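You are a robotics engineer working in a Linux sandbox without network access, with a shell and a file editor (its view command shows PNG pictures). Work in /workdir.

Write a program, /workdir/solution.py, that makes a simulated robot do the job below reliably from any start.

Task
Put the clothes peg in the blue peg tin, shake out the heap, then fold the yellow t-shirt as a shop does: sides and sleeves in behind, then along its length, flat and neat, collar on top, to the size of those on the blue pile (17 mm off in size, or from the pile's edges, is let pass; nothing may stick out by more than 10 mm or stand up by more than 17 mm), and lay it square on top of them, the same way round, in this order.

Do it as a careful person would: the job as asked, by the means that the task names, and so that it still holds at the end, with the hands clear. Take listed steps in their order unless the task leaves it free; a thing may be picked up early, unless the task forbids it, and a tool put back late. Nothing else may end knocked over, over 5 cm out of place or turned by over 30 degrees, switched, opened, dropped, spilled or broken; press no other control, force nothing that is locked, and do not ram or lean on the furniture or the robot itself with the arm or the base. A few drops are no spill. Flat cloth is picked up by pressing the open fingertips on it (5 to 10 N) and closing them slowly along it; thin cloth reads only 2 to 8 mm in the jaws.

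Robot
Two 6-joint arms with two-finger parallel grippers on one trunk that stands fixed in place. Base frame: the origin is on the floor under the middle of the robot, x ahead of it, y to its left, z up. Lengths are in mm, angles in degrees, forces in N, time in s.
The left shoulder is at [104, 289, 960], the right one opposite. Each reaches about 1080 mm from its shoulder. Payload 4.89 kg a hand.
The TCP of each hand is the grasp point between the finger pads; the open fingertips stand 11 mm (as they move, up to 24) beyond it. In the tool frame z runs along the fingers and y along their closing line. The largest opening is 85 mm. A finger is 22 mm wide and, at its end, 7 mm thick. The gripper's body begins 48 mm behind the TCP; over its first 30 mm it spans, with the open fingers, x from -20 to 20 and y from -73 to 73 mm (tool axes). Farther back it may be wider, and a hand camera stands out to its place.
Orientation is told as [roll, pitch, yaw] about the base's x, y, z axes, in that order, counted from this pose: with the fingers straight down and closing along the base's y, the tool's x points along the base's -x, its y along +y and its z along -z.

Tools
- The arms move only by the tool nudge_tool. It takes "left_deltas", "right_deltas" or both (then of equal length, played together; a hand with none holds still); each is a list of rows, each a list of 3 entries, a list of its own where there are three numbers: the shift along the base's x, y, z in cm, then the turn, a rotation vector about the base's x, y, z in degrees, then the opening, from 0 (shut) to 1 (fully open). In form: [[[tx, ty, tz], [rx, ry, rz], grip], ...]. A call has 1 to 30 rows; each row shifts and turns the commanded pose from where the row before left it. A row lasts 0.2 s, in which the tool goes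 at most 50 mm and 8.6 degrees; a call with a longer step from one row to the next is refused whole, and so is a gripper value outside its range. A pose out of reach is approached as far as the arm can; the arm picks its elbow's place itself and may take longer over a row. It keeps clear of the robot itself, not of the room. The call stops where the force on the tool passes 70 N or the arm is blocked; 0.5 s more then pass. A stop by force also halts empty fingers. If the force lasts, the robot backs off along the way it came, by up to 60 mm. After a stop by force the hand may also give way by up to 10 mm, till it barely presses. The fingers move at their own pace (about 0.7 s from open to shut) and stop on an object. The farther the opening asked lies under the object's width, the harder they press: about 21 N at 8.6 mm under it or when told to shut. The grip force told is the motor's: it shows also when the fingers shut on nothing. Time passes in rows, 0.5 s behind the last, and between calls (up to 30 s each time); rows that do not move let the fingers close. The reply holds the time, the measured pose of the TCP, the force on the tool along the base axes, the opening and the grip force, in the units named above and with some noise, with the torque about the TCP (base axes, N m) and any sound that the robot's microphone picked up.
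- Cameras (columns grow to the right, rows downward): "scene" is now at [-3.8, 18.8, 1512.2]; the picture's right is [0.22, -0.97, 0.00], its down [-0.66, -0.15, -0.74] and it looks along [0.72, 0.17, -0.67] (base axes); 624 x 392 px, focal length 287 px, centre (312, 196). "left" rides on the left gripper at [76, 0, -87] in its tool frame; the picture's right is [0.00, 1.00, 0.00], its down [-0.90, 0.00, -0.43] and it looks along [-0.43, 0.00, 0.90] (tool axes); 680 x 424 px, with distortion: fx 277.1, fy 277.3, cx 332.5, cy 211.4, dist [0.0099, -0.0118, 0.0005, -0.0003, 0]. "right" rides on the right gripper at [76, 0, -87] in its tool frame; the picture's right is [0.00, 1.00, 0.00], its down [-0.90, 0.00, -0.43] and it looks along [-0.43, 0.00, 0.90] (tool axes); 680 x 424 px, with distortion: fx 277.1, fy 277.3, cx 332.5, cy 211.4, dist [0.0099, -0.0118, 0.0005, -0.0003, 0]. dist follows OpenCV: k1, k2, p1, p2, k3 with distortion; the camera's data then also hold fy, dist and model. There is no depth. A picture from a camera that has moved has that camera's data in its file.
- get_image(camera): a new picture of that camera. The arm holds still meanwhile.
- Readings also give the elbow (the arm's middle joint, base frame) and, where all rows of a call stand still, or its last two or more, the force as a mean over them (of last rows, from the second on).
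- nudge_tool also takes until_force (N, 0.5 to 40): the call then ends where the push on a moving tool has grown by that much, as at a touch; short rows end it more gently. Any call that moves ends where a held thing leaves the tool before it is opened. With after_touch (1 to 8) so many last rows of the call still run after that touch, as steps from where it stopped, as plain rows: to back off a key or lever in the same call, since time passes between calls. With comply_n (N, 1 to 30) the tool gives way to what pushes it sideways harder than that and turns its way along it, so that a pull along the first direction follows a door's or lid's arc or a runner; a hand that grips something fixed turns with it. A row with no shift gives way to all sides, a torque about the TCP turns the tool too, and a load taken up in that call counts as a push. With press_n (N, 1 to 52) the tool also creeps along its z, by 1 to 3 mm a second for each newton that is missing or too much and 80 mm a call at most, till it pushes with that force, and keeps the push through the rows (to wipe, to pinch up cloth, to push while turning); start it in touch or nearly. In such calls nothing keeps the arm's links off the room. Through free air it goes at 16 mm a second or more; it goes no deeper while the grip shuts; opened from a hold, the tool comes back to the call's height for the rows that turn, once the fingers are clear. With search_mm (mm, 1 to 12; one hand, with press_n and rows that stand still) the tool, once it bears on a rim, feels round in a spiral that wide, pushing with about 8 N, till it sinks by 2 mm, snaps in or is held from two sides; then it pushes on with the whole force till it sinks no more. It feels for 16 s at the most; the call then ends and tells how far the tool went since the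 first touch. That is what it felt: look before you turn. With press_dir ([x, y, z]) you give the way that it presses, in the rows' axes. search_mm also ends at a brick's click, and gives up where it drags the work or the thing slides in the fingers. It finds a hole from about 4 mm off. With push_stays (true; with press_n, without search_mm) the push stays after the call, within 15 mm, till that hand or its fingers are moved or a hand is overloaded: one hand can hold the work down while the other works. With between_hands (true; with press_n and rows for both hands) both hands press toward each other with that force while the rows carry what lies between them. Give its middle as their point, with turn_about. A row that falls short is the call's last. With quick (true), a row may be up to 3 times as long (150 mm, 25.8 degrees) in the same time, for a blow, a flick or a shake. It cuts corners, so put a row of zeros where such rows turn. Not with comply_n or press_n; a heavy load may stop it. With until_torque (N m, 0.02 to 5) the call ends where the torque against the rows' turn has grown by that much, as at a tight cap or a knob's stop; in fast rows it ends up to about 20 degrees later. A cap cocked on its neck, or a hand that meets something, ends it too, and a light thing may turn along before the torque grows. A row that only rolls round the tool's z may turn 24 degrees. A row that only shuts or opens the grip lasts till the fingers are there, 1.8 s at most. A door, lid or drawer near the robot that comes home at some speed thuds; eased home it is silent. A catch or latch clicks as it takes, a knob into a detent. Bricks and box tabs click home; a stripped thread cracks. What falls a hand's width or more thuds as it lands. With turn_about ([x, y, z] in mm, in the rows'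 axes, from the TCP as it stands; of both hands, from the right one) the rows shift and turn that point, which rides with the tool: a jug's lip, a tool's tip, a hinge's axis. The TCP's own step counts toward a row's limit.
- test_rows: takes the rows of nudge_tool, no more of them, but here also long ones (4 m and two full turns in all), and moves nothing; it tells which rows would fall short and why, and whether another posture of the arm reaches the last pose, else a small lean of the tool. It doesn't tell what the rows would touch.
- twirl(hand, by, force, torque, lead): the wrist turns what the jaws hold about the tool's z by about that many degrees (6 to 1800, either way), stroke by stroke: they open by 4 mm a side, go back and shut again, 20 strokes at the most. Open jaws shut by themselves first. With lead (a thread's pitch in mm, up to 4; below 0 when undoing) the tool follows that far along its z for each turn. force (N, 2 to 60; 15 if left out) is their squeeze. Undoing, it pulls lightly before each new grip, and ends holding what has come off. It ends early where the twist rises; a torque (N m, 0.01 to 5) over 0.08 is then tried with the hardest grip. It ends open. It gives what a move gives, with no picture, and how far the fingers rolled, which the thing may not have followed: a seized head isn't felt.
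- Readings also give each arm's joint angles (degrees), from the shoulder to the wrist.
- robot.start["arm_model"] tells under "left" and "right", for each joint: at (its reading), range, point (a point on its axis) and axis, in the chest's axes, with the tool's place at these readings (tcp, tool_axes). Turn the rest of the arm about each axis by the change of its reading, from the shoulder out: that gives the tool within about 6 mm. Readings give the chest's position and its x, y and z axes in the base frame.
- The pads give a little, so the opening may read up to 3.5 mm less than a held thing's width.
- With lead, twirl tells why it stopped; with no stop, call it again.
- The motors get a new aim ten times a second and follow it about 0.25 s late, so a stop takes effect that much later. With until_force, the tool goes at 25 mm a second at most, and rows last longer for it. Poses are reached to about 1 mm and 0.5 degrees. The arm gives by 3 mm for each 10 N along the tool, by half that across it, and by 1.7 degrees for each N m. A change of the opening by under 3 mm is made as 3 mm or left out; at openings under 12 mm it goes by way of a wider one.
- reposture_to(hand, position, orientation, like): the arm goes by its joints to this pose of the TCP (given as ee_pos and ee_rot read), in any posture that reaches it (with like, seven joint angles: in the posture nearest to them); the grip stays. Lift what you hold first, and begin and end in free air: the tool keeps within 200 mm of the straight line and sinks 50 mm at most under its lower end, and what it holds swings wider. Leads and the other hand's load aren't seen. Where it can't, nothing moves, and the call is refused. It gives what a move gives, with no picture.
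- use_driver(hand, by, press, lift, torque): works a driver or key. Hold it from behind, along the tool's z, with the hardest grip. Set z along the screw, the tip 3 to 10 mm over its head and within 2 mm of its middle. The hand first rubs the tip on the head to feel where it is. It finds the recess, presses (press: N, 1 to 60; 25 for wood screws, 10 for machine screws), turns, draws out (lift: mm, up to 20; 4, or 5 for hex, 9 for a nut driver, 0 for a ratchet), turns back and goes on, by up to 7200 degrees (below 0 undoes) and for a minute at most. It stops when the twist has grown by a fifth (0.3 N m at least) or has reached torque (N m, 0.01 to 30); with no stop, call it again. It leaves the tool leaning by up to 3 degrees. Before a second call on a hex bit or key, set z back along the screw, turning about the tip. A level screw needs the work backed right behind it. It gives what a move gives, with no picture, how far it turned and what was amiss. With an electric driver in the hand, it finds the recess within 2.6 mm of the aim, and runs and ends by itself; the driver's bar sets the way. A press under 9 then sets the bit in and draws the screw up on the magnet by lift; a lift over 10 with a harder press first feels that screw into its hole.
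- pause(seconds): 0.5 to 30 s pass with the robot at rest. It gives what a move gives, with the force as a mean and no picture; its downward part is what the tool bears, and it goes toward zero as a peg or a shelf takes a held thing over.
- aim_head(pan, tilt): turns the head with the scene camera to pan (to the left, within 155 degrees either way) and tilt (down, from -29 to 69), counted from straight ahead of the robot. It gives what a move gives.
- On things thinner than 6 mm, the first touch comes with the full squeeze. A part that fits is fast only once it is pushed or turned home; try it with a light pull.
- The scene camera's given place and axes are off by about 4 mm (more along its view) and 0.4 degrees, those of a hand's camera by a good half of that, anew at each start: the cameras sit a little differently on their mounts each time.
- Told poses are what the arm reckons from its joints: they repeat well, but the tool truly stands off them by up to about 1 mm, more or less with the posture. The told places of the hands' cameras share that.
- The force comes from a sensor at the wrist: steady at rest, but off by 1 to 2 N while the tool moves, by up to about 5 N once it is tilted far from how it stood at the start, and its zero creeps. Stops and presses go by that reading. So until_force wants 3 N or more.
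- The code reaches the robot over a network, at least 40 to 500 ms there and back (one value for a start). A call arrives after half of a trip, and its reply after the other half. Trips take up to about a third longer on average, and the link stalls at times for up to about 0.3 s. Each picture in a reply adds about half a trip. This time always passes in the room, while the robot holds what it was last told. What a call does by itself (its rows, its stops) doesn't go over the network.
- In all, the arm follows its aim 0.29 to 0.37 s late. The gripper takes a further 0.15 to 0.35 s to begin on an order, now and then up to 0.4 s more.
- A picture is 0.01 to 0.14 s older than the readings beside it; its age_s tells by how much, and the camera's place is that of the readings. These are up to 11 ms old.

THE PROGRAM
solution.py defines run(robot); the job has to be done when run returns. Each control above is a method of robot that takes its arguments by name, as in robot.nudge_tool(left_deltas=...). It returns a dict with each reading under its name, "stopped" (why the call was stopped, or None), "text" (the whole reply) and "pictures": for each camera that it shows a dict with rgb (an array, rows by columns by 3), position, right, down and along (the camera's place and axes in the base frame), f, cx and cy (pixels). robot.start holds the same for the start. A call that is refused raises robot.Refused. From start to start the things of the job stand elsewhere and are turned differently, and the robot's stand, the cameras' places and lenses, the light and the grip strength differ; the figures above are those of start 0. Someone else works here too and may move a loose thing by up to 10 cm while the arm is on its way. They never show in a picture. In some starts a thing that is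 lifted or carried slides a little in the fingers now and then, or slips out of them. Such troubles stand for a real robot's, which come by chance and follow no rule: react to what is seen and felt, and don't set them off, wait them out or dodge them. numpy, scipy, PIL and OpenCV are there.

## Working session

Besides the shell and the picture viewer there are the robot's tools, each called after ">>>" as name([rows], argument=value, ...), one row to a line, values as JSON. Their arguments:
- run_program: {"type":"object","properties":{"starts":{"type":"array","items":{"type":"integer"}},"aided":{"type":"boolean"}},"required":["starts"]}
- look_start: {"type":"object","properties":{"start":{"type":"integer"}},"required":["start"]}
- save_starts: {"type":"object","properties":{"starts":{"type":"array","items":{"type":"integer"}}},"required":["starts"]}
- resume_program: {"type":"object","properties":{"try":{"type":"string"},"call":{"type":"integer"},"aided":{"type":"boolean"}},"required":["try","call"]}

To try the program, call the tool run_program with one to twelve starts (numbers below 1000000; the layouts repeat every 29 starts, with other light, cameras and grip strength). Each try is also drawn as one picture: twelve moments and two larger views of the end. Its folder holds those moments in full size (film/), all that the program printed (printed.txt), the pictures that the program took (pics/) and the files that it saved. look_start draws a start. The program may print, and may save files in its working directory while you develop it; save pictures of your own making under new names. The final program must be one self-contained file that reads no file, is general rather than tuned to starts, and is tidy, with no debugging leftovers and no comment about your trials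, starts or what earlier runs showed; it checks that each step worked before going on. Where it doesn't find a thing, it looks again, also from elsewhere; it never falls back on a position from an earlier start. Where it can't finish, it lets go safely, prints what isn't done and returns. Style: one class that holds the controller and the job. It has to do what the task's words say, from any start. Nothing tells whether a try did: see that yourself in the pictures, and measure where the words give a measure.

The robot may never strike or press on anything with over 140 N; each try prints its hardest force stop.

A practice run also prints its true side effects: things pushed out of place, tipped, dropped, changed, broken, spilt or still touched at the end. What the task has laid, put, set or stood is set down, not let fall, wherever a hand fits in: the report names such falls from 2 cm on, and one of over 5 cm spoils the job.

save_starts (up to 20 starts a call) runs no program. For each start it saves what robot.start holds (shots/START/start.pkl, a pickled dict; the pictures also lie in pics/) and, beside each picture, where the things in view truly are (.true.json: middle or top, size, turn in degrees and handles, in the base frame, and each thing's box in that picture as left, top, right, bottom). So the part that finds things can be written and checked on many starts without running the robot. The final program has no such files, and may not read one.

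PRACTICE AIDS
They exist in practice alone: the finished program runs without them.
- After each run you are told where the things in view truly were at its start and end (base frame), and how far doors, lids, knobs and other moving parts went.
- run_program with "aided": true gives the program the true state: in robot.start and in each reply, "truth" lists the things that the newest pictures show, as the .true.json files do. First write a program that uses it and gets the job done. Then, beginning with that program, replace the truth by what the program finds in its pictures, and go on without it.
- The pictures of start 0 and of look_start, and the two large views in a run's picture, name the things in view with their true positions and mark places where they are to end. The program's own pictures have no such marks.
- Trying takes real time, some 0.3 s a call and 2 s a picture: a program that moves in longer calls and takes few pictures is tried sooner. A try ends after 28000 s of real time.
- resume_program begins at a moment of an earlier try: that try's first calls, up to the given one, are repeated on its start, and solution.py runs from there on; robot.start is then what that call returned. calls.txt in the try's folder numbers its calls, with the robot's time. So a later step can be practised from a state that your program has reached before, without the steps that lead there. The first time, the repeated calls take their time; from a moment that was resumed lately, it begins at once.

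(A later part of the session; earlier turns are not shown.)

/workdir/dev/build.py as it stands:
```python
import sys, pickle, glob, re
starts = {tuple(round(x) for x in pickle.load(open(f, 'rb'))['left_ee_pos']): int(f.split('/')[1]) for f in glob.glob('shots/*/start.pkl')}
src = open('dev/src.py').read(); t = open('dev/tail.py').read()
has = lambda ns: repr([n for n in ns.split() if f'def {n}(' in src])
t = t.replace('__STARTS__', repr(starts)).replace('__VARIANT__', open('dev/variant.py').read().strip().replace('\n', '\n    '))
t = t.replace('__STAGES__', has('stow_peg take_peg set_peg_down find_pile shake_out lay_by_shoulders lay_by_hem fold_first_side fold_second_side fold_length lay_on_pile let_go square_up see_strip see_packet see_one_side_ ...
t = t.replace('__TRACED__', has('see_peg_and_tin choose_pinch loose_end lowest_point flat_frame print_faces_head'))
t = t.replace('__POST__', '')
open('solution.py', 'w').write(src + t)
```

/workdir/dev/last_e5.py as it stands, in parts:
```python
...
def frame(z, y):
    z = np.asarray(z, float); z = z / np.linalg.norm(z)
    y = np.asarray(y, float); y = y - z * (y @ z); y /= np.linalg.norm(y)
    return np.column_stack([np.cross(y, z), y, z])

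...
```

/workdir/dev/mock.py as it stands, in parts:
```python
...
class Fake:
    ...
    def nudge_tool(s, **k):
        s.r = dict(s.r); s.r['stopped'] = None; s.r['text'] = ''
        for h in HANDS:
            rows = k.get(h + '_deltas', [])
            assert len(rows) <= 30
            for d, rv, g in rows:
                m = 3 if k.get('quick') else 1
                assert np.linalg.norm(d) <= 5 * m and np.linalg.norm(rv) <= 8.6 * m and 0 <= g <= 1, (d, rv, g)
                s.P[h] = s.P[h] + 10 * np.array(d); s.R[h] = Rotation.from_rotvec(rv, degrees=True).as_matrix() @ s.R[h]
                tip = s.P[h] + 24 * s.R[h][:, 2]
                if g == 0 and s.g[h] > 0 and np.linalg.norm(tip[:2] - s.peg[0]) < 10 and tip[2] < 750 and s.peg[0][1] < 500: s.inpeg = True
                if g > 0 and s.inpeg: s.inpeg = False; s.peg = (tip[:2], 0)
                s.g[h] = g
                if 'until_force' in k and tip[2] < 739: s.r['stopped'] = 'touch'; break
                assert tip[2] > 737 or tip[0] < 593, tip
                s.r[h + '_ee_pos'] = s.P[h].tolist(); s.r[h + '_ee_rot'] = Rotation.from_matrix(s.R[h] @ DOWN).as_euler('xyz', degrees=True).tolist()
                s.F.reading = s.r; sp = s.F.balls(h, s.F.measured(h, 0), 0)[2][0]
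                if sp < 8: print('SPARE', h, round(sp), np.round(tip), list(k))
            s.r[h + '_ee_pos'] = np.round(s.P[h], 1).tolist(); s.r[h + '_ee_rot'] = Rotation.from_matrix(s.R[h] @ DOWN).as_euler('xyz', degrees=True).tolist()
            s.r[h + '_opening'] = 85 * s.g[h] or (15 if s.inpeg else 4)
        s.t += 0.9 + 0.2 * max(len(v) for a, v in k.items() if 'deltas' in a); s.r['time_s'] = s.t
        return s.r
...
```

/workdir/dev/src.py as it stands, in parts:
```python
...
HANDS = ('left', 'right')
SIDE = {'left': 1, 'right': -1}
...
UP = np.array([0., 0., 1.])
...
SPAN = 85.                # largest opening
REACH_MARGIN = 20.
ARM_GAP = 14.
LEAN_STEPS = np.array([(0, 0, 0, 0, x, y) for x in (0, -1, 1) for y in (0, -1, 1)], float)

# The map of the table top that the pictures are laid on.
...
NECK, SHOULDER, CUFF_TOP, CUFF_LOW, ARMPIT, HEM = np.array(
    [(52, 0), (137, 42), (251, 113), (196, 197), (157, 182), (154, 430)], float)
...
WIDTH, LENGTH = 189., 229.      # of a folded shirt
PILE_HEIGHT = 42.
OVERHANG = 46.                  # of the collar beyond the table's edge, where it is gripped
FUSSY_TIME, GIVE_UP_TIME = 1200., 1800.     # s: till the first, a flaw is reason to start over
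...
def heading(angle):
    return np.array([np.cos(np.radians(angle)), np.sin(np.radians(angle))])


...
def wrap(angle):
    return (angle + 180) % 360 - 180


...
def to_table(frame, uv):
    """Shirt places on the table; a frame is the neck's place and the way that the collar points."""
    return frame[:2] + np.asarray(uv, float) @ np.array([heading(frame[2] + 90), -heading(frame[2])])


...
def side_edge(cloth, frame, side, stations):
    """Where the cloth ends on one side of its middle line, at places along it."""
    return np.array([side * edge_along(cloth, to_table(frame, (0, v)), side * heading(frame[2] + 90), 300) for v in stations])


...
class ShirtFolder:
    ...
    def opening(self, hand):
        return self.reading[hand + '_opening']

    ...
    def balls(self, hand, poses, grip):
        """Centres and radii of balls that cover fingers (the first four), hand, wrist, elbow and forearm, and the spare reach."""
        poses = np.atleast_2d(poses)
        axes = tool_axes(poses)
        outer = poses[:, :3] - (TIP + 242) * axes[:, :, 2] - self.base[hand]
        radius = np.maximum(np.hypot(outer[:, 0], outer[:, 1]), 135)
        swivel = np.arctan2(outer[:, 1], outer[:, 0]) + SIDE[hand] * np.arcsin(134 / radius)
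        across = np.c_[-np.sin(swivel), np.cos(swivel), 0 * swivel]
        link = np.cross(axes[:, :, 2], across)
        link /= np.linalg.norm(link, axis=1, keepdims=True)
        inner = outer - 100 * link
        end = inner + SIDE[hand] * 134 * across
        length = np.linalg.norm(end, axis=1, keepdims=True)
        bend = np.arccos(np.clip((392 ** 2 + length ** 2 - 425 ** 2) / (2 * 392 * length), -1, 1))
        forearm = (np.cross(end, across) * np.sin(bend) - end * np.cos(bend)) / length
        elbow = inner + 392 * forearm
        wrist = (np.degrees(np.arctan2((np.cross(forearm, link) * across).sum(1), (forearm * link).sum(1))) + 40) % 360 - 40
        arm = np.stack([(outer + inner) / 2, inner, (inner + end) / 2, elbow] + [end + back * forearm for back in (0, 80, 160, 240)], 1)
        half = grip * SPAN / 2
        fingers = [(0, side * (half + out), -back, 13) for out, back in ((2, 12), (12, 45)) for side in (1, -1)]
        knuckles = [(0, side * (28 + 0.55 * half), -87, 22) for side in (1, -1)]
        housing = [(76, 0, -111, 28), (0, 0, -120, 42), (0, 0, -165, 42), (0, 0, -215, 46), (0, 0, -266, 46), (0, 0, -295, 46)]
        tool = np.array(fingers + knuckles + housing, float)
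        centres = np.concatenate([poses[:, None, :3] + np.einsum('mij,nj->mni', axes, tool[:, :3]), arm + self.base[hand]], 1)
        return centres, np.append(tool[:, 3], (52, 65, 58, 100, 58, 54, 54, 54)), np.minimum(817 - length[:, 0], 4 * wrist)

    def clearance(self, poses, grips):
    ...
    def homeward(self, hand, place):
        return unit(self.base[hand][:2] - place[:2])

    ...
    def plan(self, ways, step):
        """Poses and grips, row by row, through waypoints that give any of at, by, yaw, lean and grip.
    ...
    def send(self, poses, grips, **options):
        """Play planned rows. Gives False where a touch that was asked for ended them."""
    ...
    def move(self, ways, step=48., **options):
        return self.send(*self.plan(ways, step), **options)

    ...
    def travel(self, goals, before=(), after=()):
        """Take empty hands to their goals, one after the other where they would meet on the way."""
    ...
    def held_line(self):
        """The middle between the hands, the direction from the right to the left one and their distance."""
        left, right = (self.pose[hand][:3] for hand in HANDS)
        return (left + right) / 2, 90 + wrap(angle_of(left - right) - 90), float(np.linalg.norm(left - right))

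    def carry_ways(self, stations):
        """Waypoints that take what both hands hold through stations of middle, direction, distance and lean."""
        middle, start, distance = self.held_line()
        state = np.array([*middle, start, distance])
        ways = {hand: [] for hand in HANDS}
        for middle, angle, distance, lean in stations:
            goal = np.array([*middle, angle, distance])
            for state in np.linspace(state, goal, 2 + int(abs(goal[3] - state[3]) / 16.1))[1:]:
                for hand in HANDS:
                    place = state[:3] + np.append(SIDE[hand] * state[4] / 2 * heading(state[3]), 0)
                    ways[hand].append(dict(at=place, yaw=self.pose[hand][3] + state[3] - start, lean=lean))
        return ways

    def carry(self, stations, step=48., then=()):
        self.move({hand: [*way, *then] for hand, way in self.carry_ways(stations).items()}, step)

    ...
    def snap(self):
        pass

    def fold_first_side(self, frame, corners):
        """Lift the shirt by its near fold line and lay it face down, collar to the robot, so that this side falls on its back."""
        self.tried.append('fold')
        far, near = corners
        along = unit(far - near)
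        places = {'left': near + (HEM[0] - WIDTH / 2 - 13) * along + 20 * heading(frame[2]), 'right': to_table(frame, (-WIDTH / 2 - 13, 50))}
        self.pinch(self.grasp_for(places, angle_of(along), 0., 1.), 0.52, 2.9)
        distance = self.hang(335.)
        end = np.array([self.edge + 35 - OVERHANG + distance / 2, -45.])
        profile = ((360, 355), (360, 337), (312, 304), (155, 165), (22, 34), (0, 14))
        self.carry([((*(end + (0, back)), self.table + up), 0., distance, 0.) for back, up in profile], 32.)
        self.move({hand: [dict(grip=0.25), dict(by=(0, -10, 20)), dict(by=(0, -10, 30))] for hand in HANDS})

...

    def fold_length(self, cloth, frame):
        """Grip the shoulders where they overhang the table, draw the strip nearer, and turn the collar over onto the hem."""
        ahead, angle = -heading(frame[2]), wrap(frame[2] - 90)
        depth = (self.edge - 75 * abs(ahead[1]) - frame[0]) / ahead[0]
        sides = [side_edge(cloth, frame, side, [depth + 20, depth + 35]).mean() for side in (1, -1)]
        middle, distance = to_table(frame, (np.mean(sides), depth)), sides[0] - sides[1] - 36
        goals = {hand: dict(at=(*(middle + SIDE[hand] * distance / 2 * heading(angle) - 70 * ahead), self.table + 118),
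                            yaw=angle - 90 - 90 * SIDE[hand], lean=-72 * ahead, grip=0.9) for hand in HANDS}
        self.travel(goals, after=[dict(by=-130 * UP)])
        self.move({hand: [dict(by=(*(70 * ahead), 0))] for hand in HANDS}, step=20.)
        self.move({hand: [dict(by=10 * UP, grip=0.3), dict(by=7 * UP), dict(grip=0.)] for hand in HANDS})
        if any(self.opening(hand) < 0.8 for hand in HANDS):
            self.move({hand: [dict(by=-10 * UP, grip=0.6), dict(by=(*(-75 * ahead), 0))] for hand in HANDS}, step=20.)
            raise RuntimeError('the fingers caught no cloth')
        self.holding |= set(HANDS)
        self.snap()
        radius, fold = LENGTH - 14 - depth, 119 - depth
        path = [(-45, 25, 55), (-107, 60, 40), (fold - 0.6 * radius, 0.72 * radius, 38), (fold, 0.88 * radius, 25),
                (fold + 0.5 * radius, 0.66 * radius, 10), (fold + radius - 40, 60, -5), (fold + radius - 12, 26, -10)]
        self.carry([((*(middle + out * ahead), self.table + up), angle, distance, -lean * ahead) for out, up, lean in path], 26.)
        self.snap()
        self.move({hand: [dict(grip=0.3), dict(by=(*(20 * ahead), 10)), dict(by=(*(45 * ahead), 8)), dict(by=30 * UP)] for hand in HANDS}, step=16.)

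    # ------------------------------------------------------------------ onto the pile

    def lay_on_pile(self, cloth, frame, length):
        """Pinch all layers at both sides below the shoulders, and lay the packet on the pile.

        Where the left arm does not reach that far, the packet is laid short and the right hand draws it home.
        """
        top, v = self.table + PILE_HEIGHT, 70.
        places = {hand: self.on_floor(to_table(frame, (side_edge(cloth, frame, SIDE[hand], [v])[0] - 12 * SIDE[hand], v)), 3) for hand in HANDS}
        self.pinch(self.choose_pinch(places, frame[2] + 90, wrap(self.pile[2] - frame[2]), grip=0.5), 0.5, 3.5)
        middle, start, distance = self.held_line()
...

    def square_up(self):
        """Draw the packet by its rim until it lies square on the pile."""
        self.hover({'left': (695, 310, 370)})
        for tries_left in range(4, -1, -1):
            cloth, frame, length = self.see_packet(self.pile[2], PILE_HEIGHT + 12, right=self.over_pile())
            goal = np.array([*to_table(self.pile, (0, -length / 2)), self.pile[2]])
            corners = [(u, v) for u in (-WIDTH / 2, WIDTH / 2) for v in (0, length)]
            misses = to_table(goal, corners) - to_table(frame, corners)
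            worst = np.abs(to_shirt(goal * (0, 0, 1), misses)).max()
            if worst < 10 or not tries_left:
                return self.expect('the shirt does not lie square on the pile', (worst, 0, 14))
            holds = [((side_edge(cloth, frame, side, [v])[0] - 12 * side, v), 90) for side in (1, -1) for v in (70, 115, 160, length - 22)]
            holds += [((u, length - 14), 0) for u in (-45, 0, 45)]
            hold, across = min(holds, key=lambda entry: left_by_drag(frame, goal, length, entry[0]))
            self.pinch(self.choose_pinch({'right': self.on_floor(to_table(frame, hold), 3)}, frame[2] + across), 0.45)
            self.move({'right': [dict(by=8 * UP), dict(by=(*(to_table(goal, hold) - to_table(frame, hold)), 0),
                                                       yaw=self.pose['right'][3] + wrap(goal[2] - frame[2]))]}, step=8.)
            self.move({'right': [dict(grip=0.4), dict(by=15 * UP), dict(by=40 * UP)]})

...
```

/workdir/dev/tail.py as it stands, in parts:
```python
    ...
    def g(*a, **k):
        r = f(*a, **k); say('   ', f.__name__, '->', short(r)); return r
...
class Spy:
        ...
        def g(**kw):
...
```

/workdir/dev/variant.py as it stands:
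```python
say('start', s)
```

```bash
cd /workdir; python - <<'E'
s = open('dev/src.py').read()
def sub(a, b):
    global s
    assert s.count(a) == 1, a
    s = s.replace(a, b)
def between(start, end, new):
    global s
    i = s.index(start); j = s.index(end, i)
    s = s[:i] + new + s[j:]
sub("ARM_GAP = 14.\n", "ARM_GAP = 14.\nWALL = -640.              # y of the wall at the table's right end\n")
sub("        return centres, np.append(tool[:, 3], (52, 65, 58, 100, 58, 54, 54, 54)), np.minimum(817 - length[:, 0], 4 * wrist)\n",
"""        radii = np.append(tool[:, 3], (52, 65, 58, 100, 58, 54, 54, 54))
        return centres, radii, np.min([817 - length[:, 0], 4 * wrist, (centres[..., 1] - radii).min(1) - WALL + 4], 0)
""")
sub("and the spare reach.", "and the room left to move.")
sub("end = np.array([self.edge + 35 - OVERHANG + distance / 2, -45.])", "end = np.array([self.edge + 44 - OVERHANG + distance / 2, -45.])")
sub("OVERHANG = 46. ", "OVERHANG = 44. ")
between("    def fold_length(self, cloth, frame):", "    # ------------------------------------------------------------------ onto the pile", '''    def fold_length(self, cloth, frame):
        """Grip the shoulders where they overhang the table, draw the strip nearer, and turn the collar over onto the hem."""
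        ahead, angle = -heading(frame[2]), wrap(frame[2] - 90)
        depth = (self.edge - 8 - 75 * abs(ahead[1]) - frame[0]) / ahead[0]
        sides = [side_edge(cloth, frame, side, [depth + 28, depth + 43]).mean() for side in (1, -1)]
        middle, distance = to_table(frame, (np.mean(sides), depth)), sides[0] - sides[1] - 36

        def ways(*path):
            return {hand: [dict(at=(*(middle + SIDE[hand] * distance / 2 * heading(angle) + out * ahead), self.table + up), grip=grip,
                                yaw=angle - 90 - 90 * SIDE[hand], lean=-72 * ahead) for out, up, grip in path] for hand in HANDS}

        self.travel({hand: way[0] for hand, way in ways((-55, 115, 1.)).items()}, after=[dict(by=-132 * UP)])
        self.move(ways((10, -17, 1.), (25, -7, 1.), (25, 46, 1.), (25, 46, 1.)), step=16.)
        self.snap()
        self.move(ways((25, 46, 0.)))
        if any(self.opening(hand) < 0.8 for hand in HANDS):
            self.move(ways((25, 46, 1.), (25, 46, 1.), (25, 46, 1.), (25, 46, 1.), (25, -10, 1.), (-55, -17, 1.)), step=16.)
            raise RuntimeError('the fingers caught no cloth')
        self.holding |= set(HANDS)
        self.snap()
        nearest = self.edge - 107 - middle[0]
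        fold, radius = nearest + HEM[1] + 36 - LENGTH - depth, LENGTH - 14 - depth
        path = [(-30, 40, 58), (nearest, 60, 40), (fold - 0.62 * radius, 0.72 * radius, 38), (fold, 0.9 * radius, 25),
                (fold + 0.5 * radius, 0.68 * radius, 10), (fold + radius - 28, 60, -5), (fold + radius, 26, -10)]
        self.carry([((*(middle + out * ahead), self.table + up), angle, distance, -lean * ahead) for out, up, lean in path], 26.)
        self.move({hand: [dict(grip=0.3), dict(by=(*(20 * ahead), 10)), dict(by=(*(45 * ahead), 8)), dict(by=30 * UP)] for hand in HANDS}, step=16.)

''')
between("    def lay_on_pile(self, cloth, frame, length):", "    def square_up(self):", '''    HOLD, BITE, SPLAY, SWEEP, PRESS = 76., 30., 12., 1., 7.

    def lift_packet(self, cloth, frame, length):
        """Sweep all layers of both sides, below the shoulders, into the fingers, and lift the packet until it hangs."""
        grip, back = (self.BITE + 12) / SPAN, -heading(frame[2])
        outward = {hand: SIDE[hand] * heading(frame[2] + 90) for hand in HANDS}
        rims = {hand: to_table(frame, (side_edge(cloth, frame, SIDE[hand], [self.HOLD])[0], self.HOLD)) for hand in HANDS}
        self.travel({hand: dict(at=(*(rims[hand] - (self.BITE - 12) / 2 * outward[hand]), self.table + 65), yaw=frame[2],
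                                lean=self.SPLAY * outward[hand], grip=grip) for hand in HANDS}, after=[dict(by=-45 * UP), dict(by=-15 * UP)])
        sweeps = {hand: np.append(-outward[hand], 0) * grip * SPAN / 2 * self.SWEEP for hand in HANDS}
        self.move({hand: [{}, {}, dict(by=0.3 * sweeps[hand], grip=0.7 * grip), dict(by=0.3 * sweeps[hand], grip=0.4 * grip),
                          dict(by=0.3 * sweeps[hand], grip=0.), {}, {}] for hand in HANDS}, press_n=self.PRESS, press_dir=[0., 0., -1.])
        if any(self.opening(hand) < 0.8 for hand in HANDS):
            raise RuntimeError('the fingers caught no cloth')
        self.holding |= set(HANDS)
        self.snap()
        middle, angle, distance = self.held_line()
        hanging = length - self.HOLD
        self.carry([(middle + (*(out * back), up), angle, distance, lean * back)
                    for out, up, lean in ((8, 30, 10), (0.7 * hanging, hanging, 20), (hanging, hanging + 70, 25))], 24., splay=self.SPLAY)

    def lay_packet(self, goal, top, length):
        """Lay the hanging packet with its middle at a goal.

        Where the left arm does not reach that far, the packet is laid short and the right hand draws it home.
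        """
        ahead, angle, distance, hanging = heading(goal[2]), goal[2] + 90, self.held_line()[2], length - self.HOLD
        profile = ((hanging + 6, hanging + 25, 30), (hanging + 6, hanging + 2, 30), (0.5 * hanging, 0.55 * hanging, 35),
                   (12, 52, 36), (-2, 30, 34), (0, 17, 28))
        for short in np.arange(0., 141., 10.)[:, None] * heading(goal[2] - 55):
            end = goal[:2] + (length / 2 - self.HOLD - 5) * ahead - short
            stations = [((*(end - out * ahead), top + up), angle, distance, -lean * ahead) for out, up, lean in profile]
            try:
                poses, grips = self.plan(self.carry_ways(stations, self.SPLAY), 22.)
            except RuntimeError:
                continue
            if np.linalg.norm(poses['left'][:, 4:], axis=1).max() < 58:
                break
        else:
            raise RuntimeError('the pile is out of reach')
        self.send(poses, grips)
        self.snap()
        outward = {hand: np.append(SIDE[hand] * heading(angle), 0) for hand in HANDS}
        away = {hand: [dict(grip=0.3), dict(by=14 * outward[hand] + 4 * UP), dict(by=14 * outward[hand] + 12 * UP), dict(by=40 * UP)] for hand in HANDS}
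        if short.any():
            self.move({'left': away.pop('left')}, step=14.)
            self.move({'right': [dict(by=(*short, 0))]}, step=8.)
            self.snap()
        self.move(away, step=14.)

    def lay_on_pile(self, cloth, frame, length):
        self.lift_packet(cloth, frame, length)
        self.lay_packet(self.pile, self.table + PILE_HEIGHT, length)

''')
sub("    def carry_ways(self, stations):", "    def carry_ways(self, stations, splay):")
sub("""                    ways[hand].append(dict(at=place, yaw=self.pose[hand][3] + state[3] - start, lean=lean))""",
"""                    leaning = lean * self.homeward(hand, place) if np.isscalar(lean) else lean
                    ways[hand].append(dict(at=place, yaw=self.pose[hand][3] + state[3] - start, lean=leaning + splay * SIDE[hand] * heading(state[3])))""")
sub("    def carry(self, stations, step=48., then=()):", "    def carry(self, stations, step=48., then=(), splay=0.):")
sub("self.carry_ways(stations).items()", "self.carry_ways(stations, splay).items()")
open('dev/src.py', 'w').write(s)
m = open('dev/mock.py').read().replace("tip[0] < 593", "tip[0] < 593 or s.g[h] == 1 and tip[0] < 612"); open('dev/mock.py', 'w').write(m)
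E
python dev/build.py; python dev/mock.py 2>&1 | grep -v "Warn\|fillPoly"; grep -n "ERROR\|GAP" /tmp/m/log.txt | head; awk '/== fold_length/{p=1} p{print; n++} n>26{exit}' /tmp/m/log.txt | sed 's/ F\[0.0, 0.0, 0.0\]//g' | cut -c1-200;  python dev/t18.py 2>&1 | grep -v "Warn\|fillPoly" | sed -n '4,40p'
```

```text
Done.
0 sim 220 calls 113 cpu 3.7
Done.
1 sim 274 calls 138 cpu 4.4
Done.
2 sim 251 calls 125 cpu 4.1
Done.
3 sim 242 calls 124 cpu 3.8
== fold_length ['#', [545.2, 36.0, 179.9]] {} t=147
n=80 t=152.5 real=2 rows=[18, 18] [] stop=None L [504.1, 114.8, 733.8] o=85.0 R [504.7, -42.2, 736.3] o=85.0 
n=81 t=155.8 real=3 rows=[12, 12] [] stop=None L [583.4, 111.4, 795.5] o=85.0 R [583.0, -43.0, 795.5] o=85.0 
n=83 t=157.3 real=3 rows=[1, 1] [] stop=None L [583.4, 111.4, 795.5] o=4 R [583.0, -43.0, 795.5] o=4 
n=85 t=163.8 real=3 rows=[26, 26] [] stop=None L [866.8, 111.7, 791.7] o=4 R [864.0, -44.5, 792.0] o=4 
n=86 t=166.5 real=3 rows=[9, 9] [] stop=None L [926.8, 114.9, 839.7] o=25.5 R [924.0, -47.1, 839.6] o=25.5 
n=87 t=170.2 real=3 rows=[14] [] stop=None L [717.5, 190.0, 1015.9] o=85.0 R [924.0, -47.1, 839.6] o=25.5 
== find_pile [] {} t=170
n=88 t=173.9 real=3 rows=[14] [] stop=None L [717.5, 190.0, 1015.9] o=85.0 R [754.0, -382.1, 1075.9] o=85.0 
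    -> [831.4, -381.6, -21.9]
== see_packet [0.0, 14.0] {'left': [720, 190, 250], 'right': [700, -50, 250]} t=173
n=90 t=176.8 real=3 rows=[8, 8] [] stop=None L [717.5, 190.0, 1015.9] o=85.0 R [697.5, -50.0, 1015.9] o=85.0 
    EXPECT the folded shirt is off in size [1.5, -1.38]
    EXPECT the folded shirt is not neat [1.14, -0.38, -1.48]
    -> ['#', [874.4, 44.6, 0.5], 227.62]
== lay_on_pile ['#', [874.4, 44.6, 0.5], 227.62] {} t=176
n=93 t=179.9 real=3 rows=[7, 7] [] stop=None L [797.6, 135.4, 770.5] o=42.0 R [799.2, -47.0, 770.5] o=42.0 
n=94 t=182.2 real=3 rows=[7, 7] ['press_n', 'press_dir'] stop=None L [797.8, 116.5, 770.5] o=4 R [799.0, -28.1, 770.5] o=4 
n=96 t=186.1 real=3 rows=[13, 13] [] stop=None L [636.1, 115.0, 989.9] o=4 R [637.3, -29.3, 989.9] o=4 
n=97 t=193.0 real=3 rows=[30, 30] [] stop=None L [861.4, -269.8, 815.5] o=4 R [813.2, -407.8, 821.8] o=4 
n=99 t=195.9 real=3 rows=[8] [] stop=None L [871.8, -243.8, 871.5] o=25.5 R [813.2, -407.8, 821.8] o=4 
n=100 t=198.2 real=3 rows=[7] [] stop=None L [871.8, -243.8, 871.5] o=25.5 R [824.5, -456.5, 821.8] o=4 
n=102 t=201.1 real=3 rows=[8] [] stop=None L [871.8, -243.8, 871.5] o=25.5 R [814.1, -480.1, 877.7] o=25.5 
== square_up [] {} t=201
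n=103 t=204.8 real=3 rows=[14] [] stop=None L [692.5, 310.0, 1136.0] o=85.0 R [814.1, -480.1, 877.7] o=25.5 
== see_packet [-21.93, 54.0] {'right': [756.39, -381.58, 310]} t=204
n=104 t=206.7 real=3 rows=[5] [] stop=None L [692.5, 310.0, 1136.0] o=85.0 R [753.9, -381.6, 1076.0] o=85.0 
0 [ 740. -310.  -25.] gap 50 cpu 0.1 short 0 lean L [-20.  23.] R [-30.   1.]
0 [ 740. -310.    0.] gap 50 cpu 0.1 short 0 lean L [-28.  12.] R [-28. -12.]
0 [ 740. -310.   25.] gap 21 cpu 0.2 short 0 lean L [-30.  -1.] R [-20. -23.]
0 [ 740. -395.  -25.] gap 50 cpu 0.2 short 0 lean L [-28.  39.] R [-30.   3.]
0 [ 740. -395.    0.] gap 48 cpu 0.3 short 0 lean L [-32.  18.] R [-28.   0.]
0 [ 740. -395.   25.] gap 14 cpu 0.3 short 0 lean L [-32.   7.] R [-20.  -5.]
0 [ 800. -225.  -25.] gap 50 cpu 0.1 short 0 lean L [-20.  23.] R [-30.   1.]
0 [ 800. -225.    0.] gap 50 cpu 0.1 short 0 lean L [-28.  12.] R [-28. -12.]
0 [ 800. -225.   25.] gap 50 cpu 0.1 short 0 lean L [-30.  -1.] R [-20. -23.]
0 [ 800. -310.  -25.] gap 50 cpu 0.2 short 0 lean L [-28.  31.] R [-30.   1.]
0 [ 800. -310.    0.] gap 50 cpu 0.1 short 0 lean L [-28.  14.] R [-28. -12.]
0 [ 800. -310.   25.] gap 18 cpu 0.3 short 0 lean L [-30.   1.] R [-20. -23.]
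0 [ 800. -395.  -25.] gap 50 cpu 0.5 short 50 lean L [-34.  39.] R [-30.   1.]
0 [ 800. -395.    0.] gap 50 cpu 0.4 short 10 lean L [-38.  32.] R [-28.   0.]
0 [ 800. -395.   25.] gap 11 cpu 0.3 short 0 lean L [-34.  21.] R [-20.  -3.]
0 [ 860. -225.  -25.] gap 50 cpu 0.1 short 0 lean L [-30.  25.] R [-30.   1.]
0 [ 860. -225.    0.] gap 50 cpu 0.1 short 0 lean L [-28.  12.] R [-28. -12.]
0 [ 860. -225.   25.] gap 50 cpu 0.1 short 0 lean L [-30.  -1.] R [-20. -23.]
0 [ 860. -310.  -25.] gap 50 cpu 0.4 short 40 lean L [-36.  39.] R [-30.   1.]
0 [ 860. -310.    0.] gap 50 cpu 0.2 short 0 lean L [-40.  28.] R [-28. -12.]
0 [ 860. -310.   25.] gap 38 cpu 0.3 short 0 lean L [-40.   9.] R [-20. -23.]
0 [ 860. -395.  -25.] gap 50 cpu 0.8 short 110 lean L [-38.  33.] R [-30.   1.]
0 [ 860. -395.    0.] gap 50 cpu 0.9 short 51 lean L [-42.  34.] R [-28.  -8.]
0 [ 860. -395.   25.] gap 15 cpu 0.7 short 20 lean L [-44.  31.] R [-20.  -5.]
```

```bash
cd /workdir; ls; ls dev; wc -l dev/src.py
```

```text
__pycache__
dev
pics
runs
shots
solution.py
start0
base.py
build.py
col.py
crop.py
dry.py
e1.py
e2.py
e3.py
e4.py
e5.py
ev.py
last_e5.py
lg.sh
list.py
looks.py
mock.py
p1.py
sc0.png
sc1.png
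sc2.png
sc3.png
seq.py
sheet.py
src.py
src_v1.py
src_v2.py
src_v3.py
src_v4.py
src_v5.py
stg.py
t1.py
t10.py
t11.py
t12.py
t13.py
t14.py
t15.py
t16.py
t17.py
t18.py
t19.py
t2.py
t20.py
t21.py
t3.py
t4.py
t5.py
t6.py
t7.py
t8.py
t9.py
tail.py
util.py
v.png
variant.py
x1.py
x2.py
x3.py
x4.py
x5.py
x6.py
xb.py
xdry.py
1132 dev/src.py
```

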